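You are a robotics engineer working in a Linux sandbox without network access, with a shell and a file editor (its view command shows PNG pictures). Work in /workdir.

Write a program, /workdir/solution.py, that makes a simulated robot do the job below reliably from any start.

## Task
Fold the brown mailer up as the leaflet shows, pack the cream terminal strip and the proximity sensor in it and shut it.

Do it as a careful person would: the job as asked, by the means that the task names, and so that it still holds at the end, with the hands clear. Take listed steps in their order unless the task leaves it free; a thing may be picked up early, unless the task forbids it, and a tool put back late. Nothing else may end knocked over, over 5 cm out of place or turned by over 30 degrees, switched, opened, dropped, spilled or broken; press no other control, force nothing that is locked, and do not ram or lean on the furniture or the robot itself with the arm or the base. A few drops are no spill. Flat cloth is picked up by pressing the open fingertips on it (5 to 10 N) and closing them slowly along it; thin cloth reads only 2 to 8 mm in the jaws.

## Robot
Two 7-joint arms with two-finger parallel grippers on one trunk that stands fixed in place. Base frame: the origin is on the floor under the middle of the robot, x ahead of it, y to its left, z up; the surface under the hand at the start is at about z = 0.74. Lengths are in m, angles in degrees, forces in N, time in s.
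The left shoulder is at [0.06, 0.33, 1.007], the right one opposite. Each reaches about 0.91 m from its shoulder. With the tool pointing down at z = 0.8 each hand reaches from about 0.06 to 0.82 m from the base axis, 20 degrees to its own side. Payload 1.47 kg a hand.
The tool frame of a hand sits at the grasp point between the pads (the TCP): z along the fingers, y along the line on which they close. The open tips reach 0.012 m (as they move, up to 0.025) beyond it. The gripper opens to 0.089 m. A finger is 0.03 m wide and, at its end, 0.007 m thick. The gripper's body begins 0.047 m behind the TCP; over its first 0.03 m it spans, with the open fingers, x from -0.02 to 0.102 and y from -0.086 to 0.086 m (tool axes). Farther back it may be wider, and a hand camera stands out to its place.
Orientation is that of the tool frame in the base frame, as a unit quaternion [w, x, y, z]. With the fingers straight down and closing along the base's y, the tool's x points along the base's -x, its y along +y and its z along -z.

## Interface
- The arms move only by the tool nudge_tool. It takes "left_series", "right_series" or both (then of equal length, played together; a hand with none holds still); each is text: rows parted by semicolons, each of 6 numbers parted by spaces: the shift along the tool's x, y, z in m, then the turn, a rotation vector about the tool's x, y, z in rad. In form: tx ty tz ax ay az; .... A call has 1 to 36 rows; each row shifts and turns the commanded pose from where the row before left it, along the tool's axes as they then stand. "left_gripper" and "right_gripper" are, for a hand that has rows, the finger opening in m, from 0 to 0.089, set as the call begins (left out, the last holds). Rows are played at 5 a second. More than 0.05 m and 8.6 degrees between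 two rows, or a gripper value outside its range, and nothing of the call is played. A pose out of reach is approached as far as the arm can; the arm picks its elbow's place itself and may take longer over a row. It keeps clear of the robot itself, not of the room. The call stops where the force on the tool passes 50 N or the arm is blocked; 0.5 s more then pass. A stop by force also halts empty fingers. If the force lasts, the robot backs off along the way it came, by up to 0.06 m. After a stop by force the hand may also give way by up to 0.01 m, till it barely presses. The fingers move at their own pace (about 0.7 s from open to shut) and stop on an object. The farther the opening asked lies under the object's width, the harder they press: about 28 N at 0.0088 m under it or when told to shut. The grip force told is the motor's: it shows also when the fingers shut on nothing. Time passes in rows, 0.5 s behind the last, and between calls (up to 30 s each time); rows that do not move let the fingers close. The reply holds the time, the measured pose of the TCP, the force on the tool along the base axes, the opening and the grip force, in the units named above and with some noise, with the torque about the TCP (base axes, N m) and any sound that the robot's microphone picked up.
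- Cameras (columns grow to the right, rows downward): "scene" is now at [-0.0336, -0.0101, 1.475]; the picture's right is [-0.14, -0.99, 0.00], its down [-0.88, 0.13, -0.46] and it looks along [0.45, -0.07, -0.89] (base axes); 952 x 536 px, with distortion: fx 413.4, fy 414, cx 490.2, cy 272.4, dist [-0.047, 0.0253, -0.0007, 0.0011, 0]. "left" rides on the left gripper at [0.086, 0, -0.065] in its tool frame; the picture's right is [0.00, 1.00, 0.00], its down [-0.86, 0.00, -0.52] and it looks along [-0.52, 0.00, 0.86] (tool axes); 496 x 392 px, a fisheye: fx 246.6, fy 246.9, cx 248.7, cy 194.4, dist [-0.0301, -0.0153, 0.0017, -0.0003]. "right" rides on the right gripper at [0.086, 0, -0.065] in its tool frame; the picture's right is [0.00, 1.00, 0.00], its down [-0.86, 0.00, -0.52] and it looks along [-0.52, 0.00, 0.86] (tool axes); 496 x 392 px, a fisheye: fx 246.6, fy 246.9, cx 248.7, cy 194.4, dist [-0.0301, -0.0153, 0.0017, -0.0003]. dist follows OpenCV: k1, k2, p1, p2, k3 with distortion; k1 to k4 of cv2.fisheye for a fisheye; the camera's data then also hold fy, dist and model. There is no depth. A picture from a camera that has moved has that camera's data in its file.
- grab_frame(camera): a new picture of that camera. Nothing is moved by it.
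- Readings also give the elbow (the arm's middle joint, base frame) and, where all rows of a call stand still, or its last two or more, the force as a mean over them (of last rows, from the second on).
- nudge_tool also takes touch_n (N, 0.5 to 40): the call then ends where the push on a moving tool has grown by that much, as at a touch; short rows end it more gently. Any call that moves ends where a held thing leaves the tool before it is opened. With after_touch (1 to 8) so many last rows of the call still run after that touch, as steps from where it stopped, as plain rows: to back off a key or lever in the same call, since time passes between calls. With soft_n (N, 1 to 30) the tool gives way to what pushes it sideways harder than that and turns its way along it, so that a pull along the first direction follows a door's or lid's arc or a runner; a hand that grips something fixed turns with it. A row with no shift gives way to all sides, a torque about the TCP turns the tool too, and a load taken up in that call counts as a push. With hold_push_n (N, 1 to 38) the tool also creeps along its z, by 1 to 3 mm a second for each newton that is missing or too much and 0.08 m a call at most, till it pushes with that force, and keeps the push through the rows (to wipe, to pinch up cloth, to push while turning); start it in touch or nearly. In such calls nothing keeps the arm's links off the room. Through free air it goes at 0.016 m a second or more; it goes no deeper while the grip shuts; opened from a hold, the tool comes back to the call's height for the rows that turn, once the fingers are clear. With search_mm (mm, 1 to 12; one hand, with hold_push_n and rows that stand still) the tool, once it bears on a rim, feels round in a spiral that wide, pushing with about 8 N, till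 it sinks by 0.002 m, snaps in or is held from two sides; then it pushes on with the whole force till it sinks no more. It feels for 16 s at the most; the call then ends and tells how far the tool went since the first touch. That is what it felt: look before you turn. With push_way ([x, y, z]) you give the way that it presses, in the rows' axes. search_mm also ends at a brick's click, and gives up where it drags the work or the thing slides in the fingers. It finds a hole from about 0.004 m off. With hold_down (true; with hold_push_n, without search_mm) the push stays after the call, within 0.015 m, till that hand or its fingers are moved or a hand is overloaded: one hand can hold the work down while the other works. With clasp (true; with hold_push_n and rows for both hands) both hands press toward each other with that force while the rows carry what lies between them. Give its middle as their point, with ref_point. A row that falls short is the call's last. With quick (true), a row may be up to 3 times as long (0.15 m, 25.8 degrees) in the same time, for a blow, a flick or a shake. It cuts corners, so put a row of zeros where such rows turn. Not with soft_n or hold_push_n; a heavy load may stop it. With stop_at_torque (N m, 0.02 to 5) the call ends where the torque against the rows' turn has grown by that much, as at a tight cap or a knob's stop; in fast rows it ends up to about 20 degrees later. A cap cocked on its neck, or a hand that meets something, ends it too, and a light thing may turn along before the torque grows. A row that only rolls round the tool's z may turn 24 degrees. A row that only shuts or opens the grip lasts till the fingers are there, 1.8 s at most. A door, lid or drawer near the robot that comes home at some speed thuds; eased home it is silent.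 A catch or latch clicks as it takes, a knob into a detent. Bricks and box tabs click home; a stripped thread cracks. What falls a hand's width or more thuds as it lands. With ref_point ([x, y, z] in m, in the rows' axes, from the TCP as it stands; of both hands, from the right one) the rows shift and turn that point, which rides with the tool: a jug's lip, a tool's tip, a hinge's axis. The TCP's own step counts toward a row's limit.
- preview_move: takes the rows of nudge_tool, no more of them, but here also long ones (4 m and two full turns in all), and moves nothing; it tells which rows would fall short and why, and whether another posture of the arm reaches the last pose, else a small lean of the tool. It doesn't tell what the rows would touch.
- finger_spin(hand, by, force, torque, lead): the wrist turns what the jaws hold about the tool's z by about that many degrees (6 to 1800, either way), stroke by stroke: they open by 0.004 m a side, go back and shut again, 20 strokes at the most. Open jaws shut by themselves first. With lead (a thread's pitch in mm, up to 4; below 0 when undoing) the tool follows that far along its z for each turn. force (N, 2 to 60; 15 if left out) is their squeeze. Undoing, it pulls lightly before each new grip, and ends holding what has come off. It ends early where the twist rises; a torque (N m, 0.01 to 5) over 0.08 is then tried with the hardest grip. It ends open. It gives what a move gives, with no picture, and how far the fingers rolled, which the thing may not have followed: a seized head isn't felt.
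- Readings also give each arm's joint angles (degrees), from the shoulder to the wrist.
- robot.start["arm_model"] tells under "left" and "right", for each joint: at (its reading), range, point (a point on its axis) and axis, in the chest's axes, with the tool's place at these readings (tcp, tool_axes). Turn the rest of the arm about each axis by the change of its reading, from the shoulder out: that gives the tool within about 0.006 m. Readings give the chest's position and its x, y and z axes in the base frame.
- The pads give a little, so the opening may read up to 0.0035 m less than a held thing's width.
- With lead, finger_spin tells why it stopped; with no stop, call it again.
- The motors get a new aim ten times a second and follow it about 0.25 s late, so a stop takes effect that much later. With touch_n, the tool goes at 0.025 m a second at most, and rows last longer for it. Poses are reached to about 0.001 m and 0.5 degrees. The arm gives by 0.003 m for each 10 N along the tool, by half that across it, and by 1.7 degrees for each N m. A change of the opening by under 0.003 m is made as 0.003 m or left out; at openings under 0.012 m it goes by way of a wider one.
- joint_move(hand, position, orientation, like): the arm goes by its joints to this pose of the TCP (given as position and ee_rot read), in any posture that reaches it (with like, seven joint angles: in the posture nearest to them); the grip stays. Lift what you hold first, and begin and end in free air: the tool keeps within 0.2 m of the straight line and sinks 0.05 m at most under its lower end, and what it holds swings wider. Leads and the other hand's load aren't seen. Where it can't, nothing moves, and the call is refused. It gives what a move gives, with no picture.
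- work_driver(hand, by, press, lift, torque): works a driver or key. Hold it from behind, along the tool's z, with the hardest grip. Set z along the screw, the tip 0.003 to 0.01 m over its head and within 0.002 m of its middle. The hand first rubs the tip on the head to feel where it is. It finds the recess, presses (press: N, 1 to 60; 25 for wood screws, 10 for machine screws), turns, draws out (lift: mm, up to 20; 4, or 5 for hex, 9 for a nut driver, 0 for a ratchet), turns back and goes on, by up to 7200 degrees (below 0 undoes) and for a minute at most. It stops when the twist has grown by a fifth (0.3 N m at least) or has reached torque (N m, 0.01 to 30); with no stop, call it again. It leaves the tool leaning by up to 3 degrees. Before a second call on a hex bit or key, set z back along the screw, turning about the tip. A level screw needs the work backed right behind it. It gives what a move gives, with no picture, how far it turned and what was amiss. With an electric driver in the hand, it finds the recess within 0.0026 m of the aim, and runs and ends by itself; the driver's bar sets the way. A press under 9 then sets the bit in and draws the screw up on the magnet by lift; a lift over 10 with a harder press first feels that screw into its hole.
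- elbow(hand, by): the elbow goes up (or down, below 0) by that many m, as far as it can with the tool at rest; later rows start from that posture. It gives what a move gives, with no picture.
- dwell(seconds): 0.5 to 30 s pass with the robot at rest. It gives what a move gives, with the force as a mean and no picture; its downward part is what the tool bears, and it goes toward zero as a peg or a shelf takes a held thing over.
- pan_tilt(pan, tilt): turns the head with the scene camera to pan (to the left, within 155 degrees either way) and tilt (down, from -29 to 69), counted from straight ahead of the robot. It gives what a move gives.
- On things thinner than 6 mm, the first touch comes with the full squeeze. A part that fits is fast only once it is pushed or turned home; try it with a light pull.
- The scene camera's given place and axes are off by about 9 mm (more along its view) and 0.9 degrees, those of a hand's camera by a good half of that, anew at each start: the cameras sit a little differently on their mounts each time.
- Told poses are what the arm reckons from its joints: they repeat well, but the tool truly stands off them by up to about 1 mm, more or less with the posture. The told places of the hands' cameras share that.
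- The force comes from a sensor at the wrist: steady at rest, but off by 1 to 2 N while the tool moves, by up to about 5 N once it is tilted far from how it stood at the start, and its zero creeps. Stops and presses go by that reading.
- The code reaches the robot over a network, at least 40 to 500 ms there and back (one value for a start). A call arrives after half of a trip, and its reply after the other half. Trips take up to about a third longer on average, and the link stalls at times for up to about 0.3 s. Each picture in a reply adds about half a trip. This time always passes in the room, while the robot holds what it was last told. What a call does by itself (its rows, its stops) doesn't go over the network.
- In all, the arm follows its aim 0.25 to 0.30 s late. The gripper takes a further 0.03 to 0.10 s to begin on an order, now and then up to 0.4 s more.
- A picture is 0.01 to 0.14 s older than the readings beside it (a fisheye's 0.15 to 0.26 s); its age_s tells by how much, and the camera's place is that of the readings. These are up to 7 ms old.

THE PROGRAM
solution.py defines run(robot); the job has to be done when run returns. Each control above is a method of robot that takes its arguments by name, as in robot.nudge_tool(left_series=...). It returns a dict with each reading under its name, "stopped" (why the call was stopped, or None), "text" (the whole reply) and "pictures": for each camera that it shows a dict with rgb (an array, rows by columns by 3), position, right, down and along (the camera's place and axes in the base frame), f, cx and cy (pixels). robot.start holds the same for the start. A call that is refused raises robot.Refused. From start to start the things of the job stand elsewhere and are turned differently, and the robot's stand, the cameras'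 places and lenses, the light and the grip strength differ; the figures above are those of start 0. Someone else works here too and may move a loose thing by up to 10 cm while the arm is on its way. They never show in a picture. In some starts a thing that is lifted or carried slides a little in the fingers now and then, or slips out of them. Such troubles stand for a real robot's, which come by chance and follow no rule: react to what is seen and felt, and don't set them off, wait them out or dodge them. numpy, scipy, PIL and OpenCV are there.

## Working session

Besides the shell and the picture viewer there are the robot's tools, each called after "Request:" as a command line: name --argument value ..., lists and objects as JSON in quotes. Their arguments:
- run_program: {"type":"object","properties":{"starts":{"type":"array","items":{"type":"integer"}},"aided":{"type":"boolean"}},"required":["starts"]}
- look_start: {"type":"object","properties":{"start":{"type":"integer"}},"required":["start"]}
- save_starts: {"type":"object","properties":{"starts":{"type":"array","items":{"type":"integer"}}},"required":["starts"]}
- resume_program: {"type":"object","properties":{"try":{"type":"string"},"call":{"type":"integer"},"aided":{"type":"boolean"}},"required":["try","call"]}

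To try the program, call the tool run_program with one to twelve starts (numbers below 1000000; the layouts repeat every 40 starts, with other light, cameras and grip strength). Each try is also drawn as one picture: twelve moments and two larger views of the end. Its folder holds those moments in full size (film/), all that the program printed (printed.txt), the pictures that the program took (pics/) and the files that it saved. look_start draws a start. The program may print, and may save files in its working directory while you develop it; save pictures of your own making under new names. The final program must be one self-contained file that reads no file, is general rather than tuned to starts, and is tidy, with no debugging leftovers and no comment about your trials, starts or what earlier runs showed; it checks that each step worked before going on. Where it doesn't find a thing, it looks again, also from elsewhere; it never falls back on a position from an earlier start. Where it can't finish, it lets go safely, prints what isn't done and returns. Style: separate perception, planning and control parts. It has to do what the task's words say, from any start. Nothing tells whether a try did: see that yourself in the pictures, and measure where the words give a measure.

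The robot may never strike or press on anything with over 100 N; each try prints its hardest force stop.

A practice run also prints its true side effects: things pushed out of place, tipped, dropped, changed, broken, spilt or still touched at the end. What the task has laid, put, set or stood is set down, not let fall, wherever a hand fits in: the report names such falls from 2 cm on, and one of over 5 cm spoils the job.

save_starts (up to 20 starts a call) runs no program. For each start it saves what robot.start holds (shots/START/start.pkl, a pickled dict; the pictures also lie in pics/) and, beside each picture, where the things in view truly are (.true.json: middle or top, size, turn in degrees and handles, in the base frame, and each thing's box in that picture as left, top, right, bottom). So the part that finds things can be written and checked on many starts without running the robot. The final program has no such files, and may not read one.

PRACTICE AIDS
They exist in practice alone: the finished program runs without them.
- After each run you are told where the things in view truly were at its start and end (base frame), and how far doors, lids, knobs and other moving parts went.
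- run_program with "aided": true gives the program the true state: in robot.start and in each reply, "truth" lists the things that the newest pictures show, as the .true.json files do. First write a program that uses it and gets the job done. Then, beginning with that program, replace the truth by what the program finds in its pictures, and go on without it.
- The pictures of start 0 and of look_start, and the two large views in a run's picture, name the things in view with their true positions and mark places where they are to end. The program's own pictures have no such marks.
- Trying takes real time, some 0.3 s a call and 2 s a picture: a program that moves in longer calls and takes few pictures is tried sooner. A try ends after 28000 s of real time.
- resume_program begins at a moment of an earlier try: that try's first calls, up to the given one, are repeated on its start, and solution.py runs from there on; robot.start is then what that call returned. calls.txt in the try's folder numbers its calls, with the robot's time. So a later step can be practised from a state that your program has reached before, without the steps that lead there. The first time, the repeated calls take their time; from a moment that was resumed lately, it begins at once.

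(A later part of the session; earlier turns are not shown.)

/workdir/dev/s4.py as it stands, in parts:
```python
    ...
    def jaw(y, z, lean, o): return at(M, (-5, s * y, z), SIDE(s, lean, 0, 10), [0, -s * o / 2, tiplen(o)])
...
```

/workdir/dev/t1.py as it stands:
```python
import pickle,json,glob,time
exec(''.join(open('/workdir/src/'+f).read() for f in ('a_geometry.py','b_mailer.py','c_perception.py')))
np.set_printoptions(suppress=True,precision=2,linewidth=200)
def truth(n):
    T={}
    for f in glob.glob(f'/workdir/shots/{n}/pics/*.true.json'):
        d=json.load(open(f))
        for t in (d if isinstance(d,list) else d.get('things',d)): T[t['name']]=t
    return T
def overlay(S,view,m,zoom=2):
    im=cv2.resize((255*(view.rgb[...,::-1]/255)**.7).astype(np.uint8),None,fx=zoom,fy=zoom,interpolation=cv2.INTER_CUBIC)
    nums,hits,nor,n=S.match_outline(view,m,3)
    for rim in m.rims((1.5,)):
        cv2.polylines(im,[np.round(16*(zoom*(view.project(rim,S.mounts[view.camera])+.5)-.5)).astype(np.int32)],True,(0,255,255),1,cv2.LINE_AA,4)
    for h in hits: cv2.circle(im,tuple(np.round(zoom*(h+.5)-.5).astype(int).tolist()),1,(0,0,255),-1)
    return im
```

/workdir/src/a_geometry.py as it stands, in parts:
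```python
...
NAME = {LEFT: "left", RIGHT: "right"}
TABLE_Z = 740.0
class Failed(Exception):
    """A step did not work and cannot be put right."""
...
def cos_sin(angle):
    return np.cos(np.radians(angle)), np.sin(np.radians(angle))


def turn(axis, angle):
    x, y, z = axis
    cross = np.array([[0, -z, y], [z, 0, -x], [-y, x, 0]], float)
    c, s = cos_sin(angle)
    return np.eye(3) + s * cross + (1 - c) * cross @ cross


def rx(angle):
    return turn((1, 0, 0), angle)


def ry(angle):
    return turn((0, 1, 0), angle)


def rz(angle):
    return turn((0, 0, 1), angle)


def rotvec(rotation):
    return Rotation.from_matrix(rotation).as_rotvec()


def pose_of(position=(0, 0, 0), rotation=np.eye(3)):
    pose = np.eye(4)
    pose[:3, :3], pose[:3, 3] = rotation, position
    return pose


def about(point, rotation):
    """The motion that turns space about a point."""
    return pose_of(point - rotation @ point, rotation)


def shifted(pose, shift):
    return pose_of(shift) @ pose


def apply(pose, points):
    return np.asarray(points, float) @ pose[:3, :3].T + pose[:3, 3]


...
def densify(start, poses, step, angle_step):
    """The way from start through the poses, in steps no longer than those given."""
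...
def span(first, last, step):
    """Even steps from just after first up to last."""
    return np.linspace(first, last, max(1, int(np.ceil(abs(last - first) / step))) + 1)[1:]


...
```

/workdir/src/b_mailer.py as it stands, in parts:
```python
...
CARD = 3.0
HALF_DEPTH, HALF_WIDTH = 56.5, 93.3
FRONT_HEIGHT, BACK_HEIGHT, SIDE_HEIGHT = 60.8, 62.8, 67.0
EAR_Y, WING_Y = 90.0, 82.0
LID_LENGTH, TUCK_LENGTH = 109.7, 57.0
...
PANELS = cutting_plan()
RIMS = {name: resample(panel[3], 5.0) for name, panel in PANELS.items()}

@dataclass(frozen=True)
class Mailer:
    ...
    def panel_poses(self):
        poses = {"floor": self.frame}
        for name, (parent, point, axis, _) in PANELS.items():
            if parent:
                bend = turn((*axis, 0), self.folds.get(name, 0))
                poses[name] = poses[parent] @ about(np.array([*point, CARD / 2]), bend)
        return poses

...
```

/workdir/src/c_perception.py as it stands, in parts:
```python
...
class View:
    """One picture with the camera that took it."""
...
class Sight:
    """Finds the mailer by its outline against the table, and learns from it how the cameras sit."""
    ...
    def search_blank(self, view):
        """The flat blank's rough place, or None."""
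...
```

View /workdir/v/top.png

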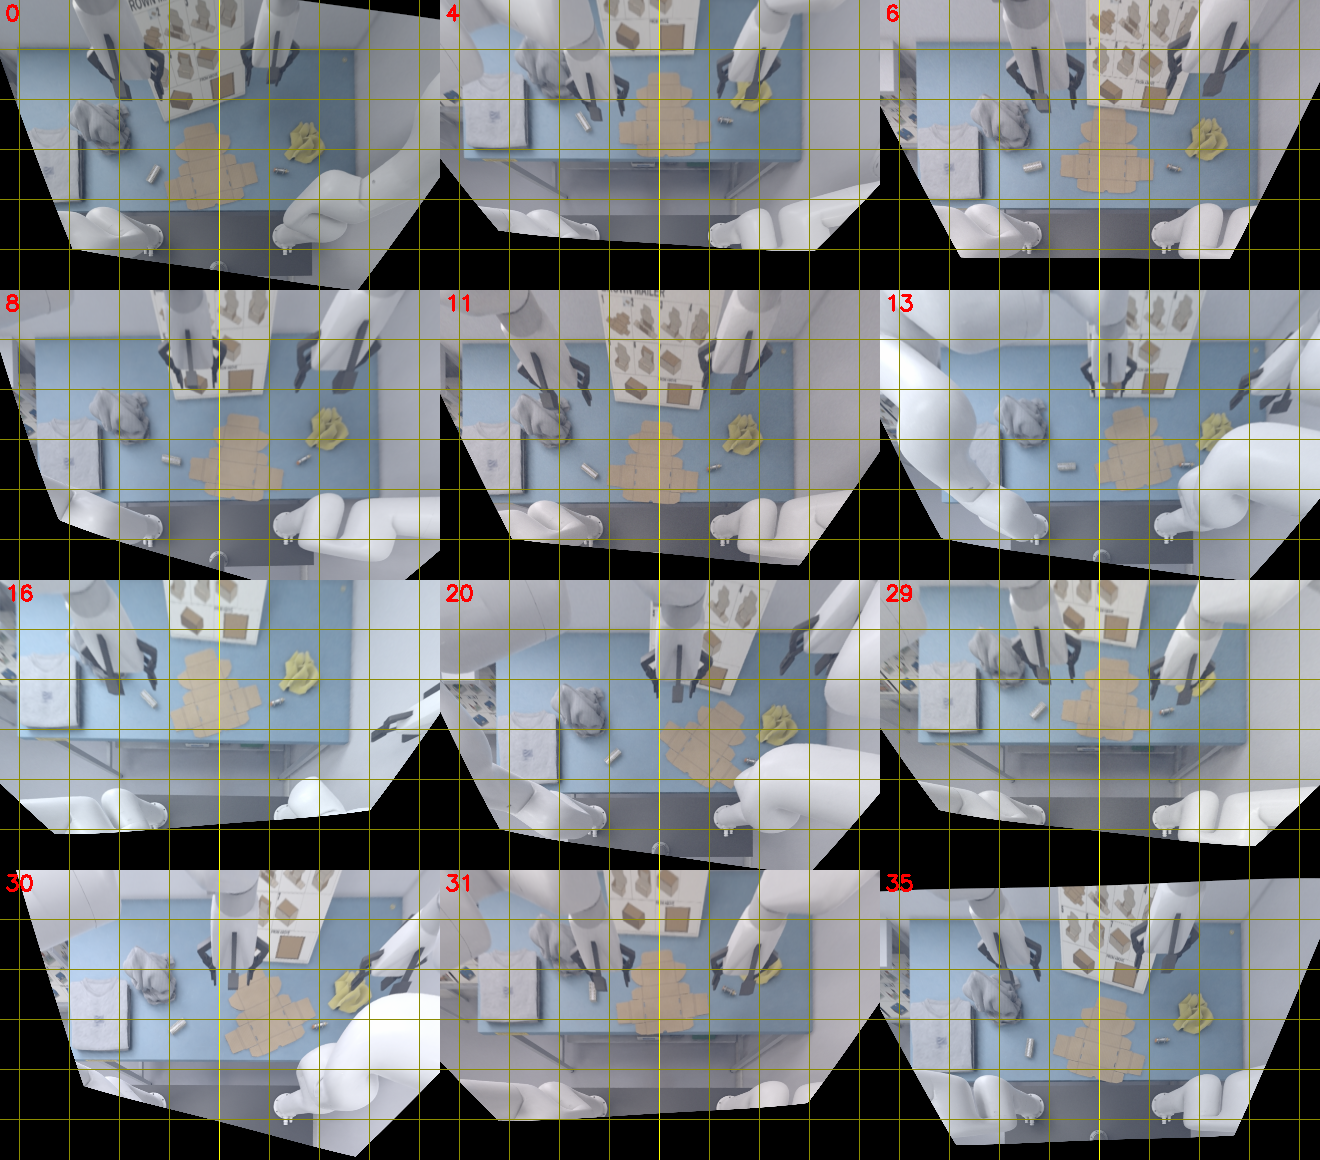

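```bash
cd /workdir; python3 - <<'E'
import re
s=open('src/b_mailer.py').read()
a=s.index('@dataclass(frozen=True)')
s=s[:a]+'''def panel_poses(folds):
    """Where each panel of the flat blank gets to, in the mailer's frame, with the creases so bent."""
    poses = {"floor": np.eye(4)}
    for name, (parent, point, axis, _) in PANELS.items():
        if parent:
            poses[name] = poses[parent] @ about(np.array([*point, CARD / 2]), turn((*axis, 0), folds.get(name, 0)))
    return poses


@dataclass(frozen=True)
class Mailer:
    """Where the mailer lies and how far each of its creases is bent."""
    x: float
    y: float
    yaw: float
    folds: dict = field(default_factory=dict)

    @property
    def frame(self):
        return pose_of((self.x, self.y, TABLE_Z), rz(self.yaw))

    def folded(self, folds):
        return replace(self, folds={**self.folds, **folds})

    def rims(self, heights=(0, CARD)):
        """The outline of each panel, at these depths in the card, as loops of points."""
        frame = self.frame
        return [apply(frame @ pose, np.c_[RIMS[name], np.full(len(RIMS[name]), height)])
                for name, pose in panel_poses(self.folds).items() for height in heights]
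'''
open('src/b_mailer.py','w').write(s)
E
cat > src/d_ways.py <<'E'


# ======================================================================================
# Planning: the ways of the tool, in the mailer's frame
#
# A way is a dict of legs, each a list of poses, in the order in which they are travelled.
# ======================================================================================

NEAR, OUTWARD, FAR, INWARD = 0, -90, 180, 90
NEAR_JAW = np.array([-1, 0, 0])
FINGER_END = np.array([(x, y, z) for x in (-15, 15) for y, z in ((0, 0), (4, 0), (7, -4))], float)
BACK_CREASE = np.array([HALF_DEPTH, 0, CARD / 2])
FRONT_EDGE = HALF_DEPTH + FRONT_HEIGHT
TUCK_CREASE = HALF_DEPTH + BACK_HEIGHT + LID_LENGTH
TUCK_EDGE = TUCK_CREASE + TUCK_LENGTH
UPRIGHT = {"front": 90, "back": 90}
OVERBEND = 140


def aim(side, camera, lean=0.0, pitch=0.0):
    """Fingers down with the camera on the named side; the wrist leans outward and pitches toward the lid."""
    return rx(-side * lean) @ ry(pitch) @ rz(side * camera) @ np.diag([-1.0, 1.0, -1.0])


def finger_length(opening):
    """How far the fingertips, which swing on links, reach beyond the TCP."""
    return 24.5 + np.sqrt(55 ** 2 - (opening / 2 - 9) ** 2) - np.sqrt(55 ** 2 - 9 ** 2)


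def tips_at(point, rotation, opening=0.0, jaw=(0, 0, 0)):
    """The pose with the middle between the fingertips at a point, or else the tip that lies toward jaw."""
    offset = (0, np.sign(rotation[:, 1] @ jaw) * opening / 2, finger_length(opening))
    return pose_of(np.asarray(point) - rotation @ offset, rotation)


def pushing(panel, spot, folds, rotation, opening=0.0):
    """The pose in which the shut fingers, or the near one of the open, touch a spot on a panel's outside."""
    pose = panel_poses(folds)[panel]
    signs = [np.sign(rotation[:, 1] @ NEAR_JAW)] if opening else [-1, 1]
    corners = np.vstack([FINGER_END * (1, sign, 1) for sign in signs])
    sunk = (corners @ rotation.T @ pose[:3, 2]).max()
    return tips_at(apply(pose, (*spot, -sunk)), rotation, opening, NEAR_JAW)


def pinching(panel, spot, folds, rotation):
    """The pose that pinches a spot; the rotation is the tool's for the panel standing upright."""
    pose = panel_poses(folds)[panel]
    return tips_at(apply(pose, (*spot, CARD / 2)), pose[:3, :3] @ ry(90 * np.sign(spot[0])) @ rotation)


def way_to_press(point, rotation):
    """Down with shut fingers on a point."""
    pose = tips_at(point, rotation)
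    pose = shifted(pose, (0, 0, abs(rotation[2, :2]) @ (15, 4)))
    return {"approach": [shifted(pose, (0, 0, 60)), shifted(pose, (0, 0, 12))], "touch": [shifted(pose, (0, 0, -6))]}


def ways_to_hold_back_wall(side):
    return [way_to_press((98, side * 8, CARD), aim(side, FAR, lean, pitch)) for pitch, lean in ((16, 25), (10, 25), (6, 35))]


def ways_to_hold_outer_wall(side):
    return [way_to_press((0, side * 143, CARD), aim(side, OUTWARD, 30))]


def ways_to_hold_wall_top(side):
    return [way_to_press((-32, side * 87.5, SIDE_HEIGHT), aim(side, FAR, 45))]


LIFT_OPENING, SCOOP_OPENING = 40, 70
LIFT_ANGLES = (0, 10, 24, 38, 52)
LIFT_RETURN, RAISED = 36, 88


def front_edge(tilt):
    """The middle of the front wall's free edge when the floor is tilted up about the back crease."""
    return apply(about(BACK_CREASE, ry(tilt)), (-FRONT_EDGE, 0, CARD / 2))


def front_pinch(side, camera, tilt, wall, lean=15):
    """The pinch on the front wall, which stands at the angle wall while the floor is tilted."""
    pose = pinching("front", (-HALF_DEPTH - 31, side * 27), {"front": wall - tilt}, aim(side, camera, lean))
    return about(BACK_CREASE, ry(tilt)) @ pose


def ways_to_lift(side):
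    """Lifts the front edge by friction, gets a pad behind it, pinches the wall and rocks the floor down."""
    def way(camera):
        def pad(x, z):
            return tips_at((x, side * 27, z), aim(side, camera, pitch=-5), LIFT_OPENING, NEAR_JAW)

        def rub(tilt):
            return shifted(pad(-FRONT_EDGE, 0.3), front_edge(tilt) - front_edge(0))

        def scoop(tilt):
            rotation = aim(side, camera, pitch=-15)
            point = front_edge(tilt) + (-2, side * 27, 0) + (12 + tilt / 4.5) * rotation[:, 2]
            return tips_at(point, rotation, SCOOP_OPENING, NEAR_JAW)

        legs = {"approach": [pad(-108, 60), pad(-108, 12)], "touch": [pad(-108, -3)],
                "seat": [pad(-108, 8), pad(-125, 8), pad(-125, 0.3), pad(-FRONT_EDGE - 1, 0.3)]}
        for low, high in zip(LIFT_ANGLES, LIFT_ANGLES[1:]):
            legs[f"lift {high}"] = [rub(tilt) for tilt in np.linspace(low, high, 11)[1:]]
        behind = shifted(scoop(10), (-14, 0, 0))
        return {**legs,
                "lower": [rub(tilt) for tilt in span(LIFT_ANGLES[-1], LIFT_RETURN, 2)],
                "free": [shifted(rub(LIFT_RETURN), (-45, 0, 5))],
                "scoop": [shifted(behind, (0, 0, 80)), behind] + [scoop(tilt) for tilt in span(7, 74, 3)],
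                "pinch": [front_pinch(side, camera, RAISED, RAISED, 0)],
                "rock": [front_pinch(side, camera, tilt, RAISED, (RAISED - tilt) * 15 / (RAISED - 45)) for tilt in span(RAISED, 45, 3)],
                "lay": [front_pinch(side, camera, tilt, RAISED) for tilt in span(45, 0, 3)]}

    return [way(OUTWARD), way(INWARD)]


def way_to_drag(side, camera, start):
    """Drags the pinched mailer here from the pose start and overbends its front wall."""
    grip, raised = front_pinch(side, camera, 0, RAISED), pose_of((0, 0, 3))
    return {"drag": [raised @ start @ grip, raised @ grip, grip],
            "bend": [front_pinch(side, camera, 0, wall) for wall in span(RAISED, OVERBEND, 4)],
            "ease": [front_pinch(side, camera, 0, wall) for wall in span(OVERBEND, 82, 4)],
            "leave": [shifted(front_pinch(side, camera, 0, 82), (-8, 0, 60))]}


def ways_to_bend_back_wall(side, rest):
    """Hooks behind the tuck's edge, brings the lid upright, slides down behind it and overbends the wall."""
    def way(camera, lean):
        def hook(angle):
            edge = BACK_CREASE + ry(-angle) @ (TUCK_EDGE - HALF_DEPTH, side * 35, 0)
            return tips_at(edge + (13, 0, -26), ry(max(0, angle - 70) / 2) @ aim(side, camera, lean))

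        def push(angle, radius, pitch):
            return pushing("back", (HALF_DEPTH + radius, side * 10), {"back": angle}, ry(pitch) @ aim(side, camera, lean))

        first = hook(rest - 7)
        return {"approach": [shifted(first, (0, 0, 80)), first],
                "raise": [hook(angle) for angle in span(rest - 7, 100, 3)] + [push(105, 180, 15), push(106, 52, 15)],
                "bend": [push(angle, 52, 15 - (angle - 106) / 2) for angle in span(106, OVERBEND, 3)],
                "ease": [push(angle, 52, 15 - (angle - 106) / 2) for angle in span(OVERBEND, 106, 4)]
                + [push(106, 190, 15)] + [shifted(hook(angle), (0, 0, -8)) for angle in span(106, 70, 4)],
                "leave": [shifted(hook(70), (5, 0, 60))]}

    return [way(camera, lean) for lean in (20, 35) for camera in (OUTWARD, INWARD)]


def ways_to_pinch_front(side, wall):
    def pinch(angle, radius):
        return pinching("front", (-HALF_DEPTH - radius, side * 27), {"front": angle}, aim(side, OUTWARD, 20))

    return [{"approach": [pinch(wall, 110), pinch(wall, 30)], "set": [pinch(89.5, 29.5)], "leave": [pinch(87, 110)]}]


def ways_to_pinch_tuck(side, wall):
    def pinch(angle, radius):
        return pinching("back", (HALF_DEPTH + radius, side * 40), {"back": angle}, aim(side, OUTWARD, 20))

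    return [{"approach": [pinch(wall, 262), pinch(wall, 195)],
             "set": [pinch(angle, 195) for angle in span(wall, 91, 2)] + [pinch(91, 193.5)],
             "leave": [pinch(88, 262)]}]


def ways_to_fold_ears(side, folds):
    def way(camera):
        legs = {}
        for wall, end in (("back", 1), ("front", -1)):
            ear = f"{NAME[side]} {wall} ear"
            swing = (15 if end > 0 else 0) if camera == NEAR else (0 if end > 0 else -12)
            rotation = rz(side * swing) @ aim(side, camera, 55)

            def push(angle):
                return pushing(ear, (end * (HALF_DEPTH + 26), side * (EAR_Y + 30)), {**folds, ear: angle}, rotation)

            outside = (0, side * 55, 22)
            legs[f"bend {wall}"] = [shifted(push(-20), outside)] + [push(angle) for angle in span(-26, 148, 6)]
            legs[f"ease {wall}"] = [push(angle) for angle in span(148, 70, 8)] + [shifted(push(70), outside)]
        return legs

    return [way(NEAR), way(FAR)]


def rolled(side, pose, angle):
    """A hand's pose once it has tipped the mailer, about the crease on its own side, by an angle."""
    return shifted(about(np.array([0, side * 95.0, CARD / 2]), rx(-side * angle)) @ pose, (0, 0, min(angle / 4, 1.5)))


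ROLL_IN = ((60, 41, 52, 18), (55, 44, 46, 15), (49, 48, 40, 12), (42, 54, 33, 9), (35, 61, 27.5, 6),
           (29, 67, 24, 3), (23, 72.5, 23.5, 0), (17, 78.5, 24.5, 0), (4, 87.8, 26.5, 0))


def ways_to_roll_in(side):
    """Raises a side wall from below, rolls its inner wall in between the jaws and presses it home."""
    def way(camera, x, pitch):
        def tip(y, z, lean, opening=0):
            rotation = aim(side, camera, lean, pitch)
            return tips_at((x, side * y, z), rotation, opening, (0, -side, 0))

        def top(z):
            return shifted(tip(89.8, z, 0), (-x - 15, 0, -15 * cos_sin(pitch)[1]))

        return {"approach": [tip(255, 100, 55), tip(255, 48, 55)],
                "under": [tip(196, 44, 55), tip(192, 52, 55)],
                "raise": [tip(172, 77, 55), tip(140, 98, 50)],
                "over": [tip(y, z, lean, 60) for y, z, lean in ((142, 98, 50), (97, 110, 42), (68, 104, 34), (50, 88, 27), (42, 68, 20))],
                "roll": [tip(y, z, lean, opening) for opening, y, z, lean in ROLL_IN],
                "clear": [tip(89.8, 88, 0), top(80)], "press": [top(58)], "leave": [top(110)]}

    return [way(NEAR, -5, -10), way(FAR, -20, -20)]


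WING_OPENING = 56
WING_SQUEEZE = ((36, 50), (20, 52), (3, 55))


def ways_to_fold_wing(side):
    """Sweeps a wing round with the near finger and squeezes it against the lid."""
    rotation, wing = aim(side, INWARD, 78), f"{NAME[side]} wing"

    def push(angle):
        return pushing(wing, (178, side * (WING_Y + 40)), {**UPRIGHT, wing: angle}, rotation, WING_OPENING)

    def jaws(x, y, opening):
        return tips_at((x, side * y, 123 + (y - 48) / 5), rotation, opening)

    return [{"bend": [shifted(push(-20), (0, side * 45, 10))] + [push(angle) for angle in span(-25, 135, 5)],
             "squeeze": [jaws(x, 48, opening) for opening, x in WING_SQUEEZE],
             "leave": [jaws(50, 50, 24), jaws(50, 110, 24), jaws(55, 160, 24)]}]


def ways_to_fold_tuck(side):
    def pinch(angle, y=50):
        return pinching("tuck", (TUCK_CREASE + 44, side * y), {**UPRIGHT, "tuck": angle}, aim(side, OUTWARD, 86))

    return [{"approach": [pinch(0, 130), pinch(0)], "set": [shifted(pinch(0), (0, 0, -1))],
             "bend": [pinch(angle) for angle in span(0, 122, 4)],
             "ease": [pinch(angle) for angle in span(122, 74, 4)], "leave": [pinch(74, 140)]}]


STRADDLE_OPENING, TUCKED_IN = 50, 69


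def ways_to_lower_lid(side):
    """Straddles the corner of lid and tuck, bends the tuck in and lowers the lid till the tuck is inside."""
    def push(lid, tuck, pitch, radius=43):
        return pushing("tuck", (TUCK_CREASE + radius, side * 25), {**UPRIGHT, "lid": lid, "tuck": tuck},
                       aim(side, OUTWARD, pitch=pitch), STRADDLE_OPENING)

    last = push(TUCKED_IN, 114, 25 - 0.9 * TUCKED_IN, 38)
    return [{"approach": [shifted(push(0, 55, 10), (0, 0, 50)), push(0, 55, 10)],
             "bend": [push(0, tuck, 10 + 0.6 * max(0, tuck - 90)) for tuck in span(55, 114, 4)],
             "lower": [push(lid, 114, 25 - 0.9 * lid, 43 - max(0, lid - 64)) for lid in span(0, TUCKED_IN, 2.5)],
             "free": [shifted(last, (-8, 0, 4))], "leave": [shifted(last, (-48, side * 20, 75))]}]


def way_to_press_lid(side):
    def push(lid):
        rotation = ry(90 - lid) @ aim(side, FAR, 30)
        return pushing("lid", (TUCK_CREASE - 15, side * 50), {**UPRIGHT, "lid": lid}, rotation)

    return {"approach": [tips_at((-32, side * 115, 105), aim(side, FAR, 45)),
                         tips_at((-30, side * 110, 135), aim(side, FAR, 30)), push(54)],
            "touch": [push(72)], "press": [push(lid) for lid in span(72, 90, 2)], "leave": [shifted(push(90), (0, 0, 50))]}
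E
cat > src/e_postures.py <<'E'


# ======================================================================================
# Planning: the postures of the arms
# ======================================================================================

ARM_RADII = np.array([60, 60, 62, 55, 50, 50, 55, 48, 45, 50, 42, 28])
HEAD_POST = (-70.0, 0.0, 40.0)
TRAVEL_HEIGHT = TABLE_Z + 275


class Arm:
    """An arm's kinematics, for many postures at once."""

    def __init__(self, start, side):
        model = start["arm_model"][NAME[side]]
        chest = pose_of(1000 * np.array(start["chest position"]), np.array(start["chest axes"]).T)
        axes = np.array(model["axis"]) @ chest[:3, :3].T
        self.zero, self.limits = np.array(model["at"]), np.array(model["range"])
        self.points = apply(chest, 1000 * np.array(model["point"]))
        self.axes = axes / np.linalg.norm(axes, axis=1, keepdims=True)
        self.tool = chest @ pose_of(1000 * np.array(model["tcp"]), Rotation.from_matrix(np.array(model["tool_axes"]).T).as_matrix())

    def chain(self, joints):
        """The tool's position and rotation, and the point and axis of each joint."""
        rotation, shift, points, axes = np.tile(np.eye(3), (len(joints), 1, 1)), 0, [], []
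        for point, axis, change in zip(self.points, self.axes, np.radians(joints - self.zero).T):
            points.append(rotation @ point + shift)
            axes.append(rotation @ axis)
            rotation = rotation @ Rotation.from_rotvec(np.outer(change, axis)).as_matrix()
            shift = points[-1] - rotation @ point
        return rotation @ self.tool[:3, 3] + shift, rotation @ self.tool[:3, :3], np.stack(points, 1), np.stack(axes, 1)

    def solve(self, joints, pose, rounds):
        """Moves postures to a pose by the least turn of the joints, as the robot does; also gives their miss."""
        for left in range(rounds, -1, -1):
            position, rotation, points, axes = self.chain(joints)
            miss = np.c_[pose[:3, 3] - position, 300 * rotvec(pose[:3, :3] @ rotation.transpose(0, 2, 1))]
            if not left:
                return joints, np.linalg.norm(miss, axis=1)
            effect = np.concatenate([np.cross(axes, position[:, None] - points), 300 * axes], axis=2)
            change = np.degrees(effect @ np.linalg.solve(effect.transpose(0, 2, 1) @ effect + 20 * np.eye(6), miss[..., None]))[..., 0]
            change /= np.maximum(1, abs(change).max(axis=1, keepdims=True) / 20)
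            joints = np.clip(joints + change, *self.limits.T)

    def postures(self, pose):
        """A spread of the postures that reach a pose."""
        seeds = [(shoulder, 20, twist, 100, forearm, 70, roll) for shoulder in range(-90, 91, 30)
                 for twist in (-70, -25, 25, 70) for forearm in (-60, 60) for roll in (-110, 0, 110)]
        joints, miss = self.solve(np.array(seeds, float), pose, 25)
        joints = joints[miss < 1]
        return joints[np.unique(np.round(joints / 25), axis=0, return_index=True)[1]]

    def balls(self, joints):
        """The middles of the balls, of ARM_RADII, that stand for the arm from the upper arm to the camera."""
        position, rotation, points, axes = self.chain(joints)
        shoulder, upper, elbow, wrist = points[:, 0], points[:, 2], points[:, 3], points[:, 4]
        fore = wrist + axes[:, 4] * ((elbow - wrist) * axes[:, 4]).sum(axis=1, keepdims=True)
        hand = [position + rotation @ spot for spot in ((0, 0, -247), (0, 0, -175), (0, 0, -100), (0, 0, -35), (88, 0, -82))]
        return np.stack([(shoulder + upper) / 2, upper, elbow, 0.8 * fore + 0.2 * wrist, 0.55 * fore + 0.45 * wrist,
                         0.3 * fore + 0.7 * wrist, wrist, *hand], axis=1)


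class Planner:
    """Chooses among ways, and the posture in which to begin one, by following them through in thought."""

    def __init__(self, start):
        self.arms = {side: Arm(start, side) for side in NAME}
        self.room = (-650.0, 650.0)
        posts = [((*arm.points[0, :2], 68.0), TABLE_Z + 290) for arm in self.arms.values()] + [(HEAD_POST, TABLE_Z + 760)]
        self.body = np.array([(x, y, z, radius) for (x, y, radius), top in posts for z in np.arange(TABLE_Z, top, 55)])

    def home(self, side, rotation):
        """The hand's pose out at its own side, where the arm can change its posture freely."""
        return pose_of((420, side * 290, TABLE_Z + 320), rotation)

    def overhead(self, pose):
        return shifted(pose, (0, 0, max(0, TRAVEL_HEIGHT - pose[2, 3])))

    def strain(self, side, joints, other):
        """How near postures come to the joints' limits, the robot itself, the table and its ends."""
        arm = self.arms[side]
        balls = arm.balls(joints)
        others = np.c_[self.arms[-side].balls(other[None])[0], ARM_RADII]

        def clearance(things, first):
            distance = np.linalg.norm(balls[:, first:, None] - things[:, :3], axis=3)
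            return (distance - ARM_RADII[first:, None] - things[:, 3]).min(axis=(1, 2))

        low, high = self.room
        inside = (np.minimum(balls[..., 1] - low, high - balls[..., 1]) - ARM_RADII).min(axis=1)
        height = (balls[:, :7, 2] - ARM_RADII[:7]).min(axis=1) - TABLE_Z
        margin = np.minimum(joints - arm.limits[:, 0], arm.limits[:, 1] - joints).min(axis=1)
        wants = np.c_[(50 - clearance(self.body, 2)) / 25, (30 - clearance(others, 0)) / 25, (40 - inside) / 25,
                      (150 - height) / 50, (20 - margin) / 8, (joints[:, 3] - 135) / 12, (25 - abs(joints[:, 5])) / 15]
        return (np.maximum(wants, 0) ** 2).sum(axis=1)

    def follow(self, side, joints, poses, other):
        """The cost, for each of several postures at the first pose, of going on through the others."""
        worst, travel = np.zeros(len(joints)), np.zeros(len(joints))
        for pose in densify(poses[0], poses[1:], 40, 10):
            moved, miss = self.arms[side].solve(joints, pose, 3)
            travel += np.linalg.norm(moved - joints, axis=1)
            joints = moved
            worst = np.maximum(worst, self.strain(side, joints, other) + 2 * miss)
        return worst + travel / 500, joints

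    def choose(self, side, ways, other):
        """Of ways (lists of poses) the number of the best, the posture for it at home, and the cost.

        A way earlier in the list is liked better.
        """
        options = []
        for number, way in enumerate(ways):
            home = self.home(side, way[0][:3, :3])
            joints = self.arms[side].postures(home)
            if len(joints):
                costs, _ = self.follow(side, joints, [home, self.overhead(way[0])] + way, other)
                options.append((costs.min() + 0.5 * number, number, joints[costs.argmin()]))
        cost, number, joints = min(options, key=lambda option: option[0])
        return number, joints, cost
E
cat > dev/t2.py <<'E'
exec(open('/workdir/dev/t1.py').read())
exec(''.join(open('/workdir/src/'+f).read() for f in ('d_ways.py','e_postures.py')))
ST=pickle.load(open('/workdir/shots/0/start.pkl','rb'))
PL=Planner(ST)
def flat(way,m): return [m.frame@p for leg in way.values() for p in leg]
PARK={s:PL.choose(s,[[PL.home(s,aim(s,INWARD))]*2],np.array([-60.,0,0,60,0,60,0]))[1] for s in NAME}
def trace(s,q,poses,other):
    J=[];q=q[None];w=0
    for p in densify(poses[0],poses[1:],40,10):
        q,miss=PL.arms[s].solve(q,p,3);J.append(q[0]);w=max(w,miss[0])
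    J=np.array(J);return J,w
def study(name,s,ways,m,other=None,detail=True):
    other=PARK[-s] if other is None else other
    out=[]
    for w in ways:
        f=flat(w,m); n,q,c=PL.choose(s,[f],other)
        J,miss=trace(s,q,[PL.home(s,f[0][:3,:3]),PL.overhead(f[0])]+f,other)
        out.append((c,J,miss))
    if detail:
        for c,J,miss in out: print('%-10s %+d c=%5.1f miss %.1f'%(name,s,c,miss),' '.join('%4d..%-4d'%(a,b) for a,b in zip(J.min(0),J.max(0))))
    return out
E
cat > /tmp/a.py <<'E'
exec(open('/workdir/dev/t2.py').read())
print(PARK)
t=time.time()
for x in (440,520):
  m=Mailer(x,0,0); print('x',x)
  s=1
  study('holdouter',s,ways_to_hold_outer_wall(s),m)
  study('back',s,ways_to_bend_back_wall(s,38),m)
  study('pfront',s,ways_to_pinch_front(s,83),m)
  study('ptuck',s,ways_to_pinch_tuck(s,77),m)
  study('ears',s,ways_to_fold_ears(s,UPRIGHT),m)
  study('roll',s,ways_to_roll_in(s),m)
  study('wing',s,ways_to_fold_wing(s),m)
  study('tuck',s,ways_to_fold_tuck(s),m)
  study('lid',s,ways_to_lower_lid(s),m)
  study('press',s,[{**ways_to_hold_wall_top(s)[0],'x':sum(way_to_press_lid(s).values(),[])}],m)
print(time.time()-t)
E
python3 /tmp/a.py
```

```text
{1: array([ -6.56, -23.14,  10.52, 123.91,   4.2 ,  78.91, -87.7 ]), -1: array([ -57.36,  -37.93,   46.52,  122.48,   26.56,   86.18, -109.49])}
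x 440
holdouter  +1 c=  0.3 miss 0.0   91..99     50..66   -126..-84   123..139    60..99     90..112    41..58  
back       +1 c=  1.0 miss 0.1    7..27    -17..51     -7..7      35..130    18..33     24..86     85..108 
back       +1 c=  1.0 miss 0.1    7..28    -17..51     -8..6      35..129    18..34     24..86    -94..-71 
back       +1 c=  0.8 miss 0.0    0..19    -15..48     -9..12     56..131    32..66     27..79     60..95  
back       +1 c=  0.8 miss 0.0   11..31    -16..48    -18..0      56..130    30..70     30..78   -121..-86 
pfront     +1 c=  1.1 miss 0.0  -65..-30   -45..-28    30..103   132..144    39..84     38..80     65..89  
ptuck      +1 c=  0.3 miss 0.0   11..27     -9..22    -12..0      80..119    17..25     50..89     89..107 
ears       +1 c=  2.8 miss 0.0  -65..-42    12..63     41..53    102..133  -149..-130  -70..-13   -49..-15 
ears       +1 c=  1.2 miss 0.0 -126..-102  -53..-34    65..116   116..145    68..104    90..117   -75..-38 
roll       +1 c=  5.1 miss 0.0   11..88     18..52    -73..-38   108..137  -137..-88   -91..-39   -91..-1  
roll       +1 c=  4.9 miss 0.0  -64..-41   -45..9      28..106   143..159    54..106    22..92    -83..0   
wing       +1 c=  0.2 miss 0.0  -11..5       0..31    -15..0     114..129    63..88     77..103  -152..-131
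tuck       +1 c=  0.7 miss 0.0  -12..3       2..25    -16..-1    127..139    67..95     85..108  -102..42  
lid        +1 c=  5.8 miss 0.0   67..165    19..52   -121..-56    80..154    20..46      8..98     81..118 
press      +1 c=  1.6 miss 0.0 -110..-51   -40..-23    42..115   108..146    56..90     51..100   -50..-6  
x 520
holdouter  +1 c=  0.2 miss 0.0 -102..-95   -70..-53    56..99    110..123    63..100    93..116    45..60  
back       +1 c=153.8 miss 76.2   20..82     73..118  -153..-114   17..112    94..171   101..170    33..114 
back       +1 c=158.0 miss 78.3 -159..-95  -115..-68    52..84     14..114    69..136    96..142  -138..-76 
back       +1 c=106.1 miss 51.7  -10..10    -15..84     -9..36      7..123    11..37     23..93     72..105 
back       +1 c=106.0 miss 51.7  -13..10    -15..83     -2..40      7..122     8..36     22..92   -108..-73 
pfront     +1 c=  0.3 miss 0.0  -81..-53   -47..-40    41..106   120..131    46..87     54..87     60..82  
ptuck      +1 c=  0.4 miss 0.0    9..25     -7..45    -10..-1     45..111    18..24     55..95     88..110 
ears       +1 c=  0.6 miss 0.0   51..87     35..55   -125..-60   112..139    75..114    81..111   114..152 
ears       +1 c=  0.4 miss 0.0   -8..5      -9..39    -11..3      99..131    48..75     54..89    -61..-25 
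roll       +1 c=  2.5 miss 0.0   54..102    70..101  -120..-83   119..136    89..120    92..147   118..163 
roll       +1 c=  1.4 miss 0.0 -129..-64   -53..-23    48..113   130..144    60..106    34..108   -74..-8  
wing       +1 c=  0.3 miss 0.0  -11..5       1..43    -15..-1     95..125    63..86     78..103  -145..-126
tuck       +1 c=  0.5 miss 0.0   -8..7       4..34    -20..-6    109..127    67..97     87..109   -95..46  
lid        +1 c=  2.5 miss 0.0   44..144    12..58   -119..-45    47..145    14..45      5..109    81..109 
press      +1 c=  0.5 miss 0.0 -117..-84   -85..-61    58..90     86..131    75..114   107..136   -51..-6  
7.776131629943848
```

```bash
cd /workdir; cat > src/f_control.py <<'E'


# ======================================================================================
# Control
# ======================================================================================

ROWS_A_CALL = 36
FULL_OPENING = 88.0


class Rig:
    """Turns poses into the robot's calls and keeps its latest readings."""

    def __init__(self, robot):
        self.robot, self.readings, self.clicks = robot, robot.start, 0
        self.aims = {side: self.pose(side) for side in NAME}

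    def read(self, side, name):
        return np.array(self.readings[f"{NAME[side]}_{name}"])

    def pose(self, side):
        w, x, y, z = self.read(side, "ee_rot")
        return pose_of(1000 * self.read(side, "position"), Rotation.from_quat([x, y, z, w]).as_matrix())

    def opening(self, side):
        return 1000 * float(self.read(side, "opening"))

    def force(self, side):
        return self.read(side, "wrist_force")

    def joints(self, side):
        return self.read(side, "joint angles")

    def call(self, control, **arguments):
        """Runs one of the robot's controls and gives why it stopped, or None."""
        try:
            self.readings = getattr(self.robot, control)(**arguments)
        except self.robot.Refused as refusal:
            raise Failed(f"the robot refused {control}: {refusal}") from refusal
        self.clicks += sum(line.count("click") for line in self.readings["text"].splitlines() if line.startswith("heard"))
        return self.readings["stopped"]

    def look(self, camera):
        return View(camera, self.robot.grab_frame(camera=camera)["pictures"][camera])

    def wait(self, seconds):
        self.call("dwell", seconds=seconds)

    def settle(self, side):
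        """Reckons further rows from where the tool is measured to be."""
        self.aims[side] = self.pose(side)

    def play(self, side, poses, grip=None, **options):
        """Plays one row for each pose and gives why the hand stopped, or None."""
        if grip is not None:
            options[f"{NAME[side]}_gripper"] = grip / 1000
        for first in range(0, len(poses), ROWS_A_CALL):
            part = poses[first:first + ROWS_A_CALL]
            steps = [np.linalg.solve(before, after) for before, after in zip([self.aims[side]] + part, part)]
            rows = [" ".join(f"{value:.6f}" for value in (*step[:3, 3] / 1000, *rotvec(step[:3, :3]))) for step in steps]
            stopped = self.call("nudge_tool", **{f"{NAME[side]}_series": "; ".join(rows)}, **options)
            self.aims[side] = part[-1]
            if "out of reach" in self.readings["text"]:
                stopped = stopped or (gap(self.pose(side), part[-1])[0] > 10 and "the pose is out of reach")
                self.settle(side)
            if stopped:
                self.settle(side)
                return stopped
        return None

    def move(self, side, poses, grip=None, step=20.0, turn_step=6.0):
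        """Goes through poses. A flap that leaves the open jaws is no reason to stop."""
        way = densify(self.aims[side], poses, step, turn_step)
        for _ in range(3):
            stopped = self.play(side, way, grip)
            if not stopped:
                return
            if "left the tool" not in stopped:
                break
            nearest = int(np.argmin([sum(gap(self.aims[side], pose)) for pose in way]))
            way = densify(self.aims[side], way[nearest:], step + 1, turn_step + 1)
        raise Failed(f"the {NAME[side]} hand was held up: {stopped}")

    def grip(self, side, opening):
        self.play(side, [self.aims[side]] * 2, opening)

    def touch(self, side, poses, force, step=2.5):
        """Goes gently through poses till the push has grown by force; tells whether it did."""
        return bool(self.play(side, densify(self.aims[side], poses, step, 3), touch_n=force))

    def push(self, side, poses, force, way, **options):
        """Plays rows while the tool keeps up a push along a way given in the base frame."""
        along = self.aims[side][:3, :3].T @ way / np.linalg.norm(way)
        return self.play(side, poses, hold_push_n=float(force), push_way=along.tolist(), **options)

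    def press_down(self, side, force):
        """Keeps pressing down where the tool is, while the other hand works."""
        self.push(side, [self.aims[side]] * 5, force, (0, 0, -1), hold_down=True)
        self.settle(side)

    def swing(self, side, pose, joints):
        """Goes to a pose by the joints, into the posture nearest to the one given."""
        x, y, z, w = Rotation.from_matrix(pose[:3, :3]).as_quat().tolist()
        stopped = self.call("joint_move", hand=NAME[side], position=(pose[:3, 3] / 1000).tolist(),
                            orientation=[w, x, y, z], like=joints.tolist())
        self.settle(side)
        if stopped:
            raise Failed(f"the {NAME[side]} arm was held up: {stopped}")
E
python3 - <<'E'
s=open('/workdir/src/e_postures.py').read()
s=s.replace('''        self.room = (-650.0, 650.0)
''','''        self.room, self.middle = (-650.0, 650.0), (480.0, 0.0)
''')
s=s.replace('''        return pose_of((420, side * 290, TABLE_Z + 320), rotation)

    def overhead(self, pose):
        return shifted(pose, (0, 0, max(0, TRAVEL_HEIGHT - pose[2, 3])))
''','''        x, y = self.middle
        return pose_of((max(400, x - 70), y + side * 290, TABLE_Z + 320), rotation)
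''')
s=s.replace("[home, self.overhead(way[0])] + way","[home] + way").replace("TRAVEL_HEIGHT = TABLE_Z + 275\n","")
open('/workdir/src/e_postures.py','w').write(s)
s=open('/workdir/dev/t2.py').read()
s=s.replace(",PL.overhead(f[0])]","]").replace("    out=[]\n","    out=[]; PL.middle=(m.x,m.y) if mid else (480,0)\n").replace("detail=True","detail=True,mid=True")
open('/workdir/dev/t2.py','w').write(s)
s=open('/workdir/src/d_ways.py').read()
s=s.replace('''        return {"approach": [shifted(first, (0, 0, 80)), first],''','''        return {"approach": [shifted(first, (-40, side * 140, 70)), shifted(first, (0, side * 110, 15)), first],''')
open('/workdir/src/d_ways.py','w').write(s)
E
cat > dev/survey.py <<'E'

import pickle
def run(robot):
    rig, sight, planner = Rig(robot), Sight(), Planner(robot.start)
    log = {'start': View('scene', robot.start['pictures']['scene']).told}
    pics = []
    def look(cam):
        p = robot.grab_frame(camera=cam)['pictures'][cam]; pics.append((cam, p)); return View(cam, p)
    for s in NAME:
        p = rig.pose(s); home = planner.home(s, p[:3, :3])
        rig.move(s, [pose_of((*p[:2, 3], max(p[2, 3], TABLE_Z + 290)), p[:3, :3]), home], FULL_OPENING, 45, 8)
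    v = look('scene'); m = sight.search_blank(v); m, sh = sight.fit([v], m)
    print(m, sh)
    for s in NAME:
        way = [tips_at((min(m.x + 20, 520), m.y + s * 50, TABLE_Z + 240), aim(s, c, 12), FULL_OPENING) for c in (25, 110, 195)]
        n, q, c = planner.choose(s, [way], rig.joints(-s))
        rig.swing(s, planner.home(s, way[0][:3, :3]), q); print(c, q.round(), rig.joints(s))
        for p in way:
            rig.move(s, [p], None, 45, 8); look(NAME[s])
        rig.move(s, [shifted(planner.home(s, way[1][:3, :3]), (-60, s * 150, 30))], None, 45, 8)
    look('scene')
    pickle.dump((pics, robot.start.get('truth')), open('pics.pkl', 'wb'))
    print(rig.readings['time_s'])
E
cat > dev/b.sh <<'E'
#!/bin/bash
cd /workdir; cat src/[a-f]_*.py "$@" > solution.py; python3 -m py_compile solution.py
E
chmod +x dev/b.sh; dev/b.sh dev/survey.py; python3 /tmp/a.py | grep back
```

```text
back       +1 c=  0.7 miss 0.0    2..27    -20..50     -4..8      64..130    18..33     23..75     82..108 
back       +1 c=  0.7 miss 0.0    7..32    -20..50     -9..3      63..129    17..36     24..74    -96..-71 
back       +1 c=  0.7 miss 0.0   -1..21    -17..48     -9..9      71..130    32..67     28..79     59..93  
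back       +1 c=  0.7 miss 0.0   -8..15    -17..48     -3..16     71..131    33..65     26..80   -119..-85 
back       +1 c= 80.9 miss 39.8    7..17    -10..78    -10..12     12..117    11..25     29..87     82..110 
back       +1 c= 81.0 miss 39.9    7..17    -10..78     -9..12     12..117    10..25     29..87    -97..-69 
back       +1 c= 45.7 miss 22.3  -89..6      43..83     53..113    14..119   -39..-4     20..82    102..124 
back       +1 c= 38.4 miss 18.6  -83..4      52..84     61..116    15..118   -51..-15    23..85    -77..-47 
```

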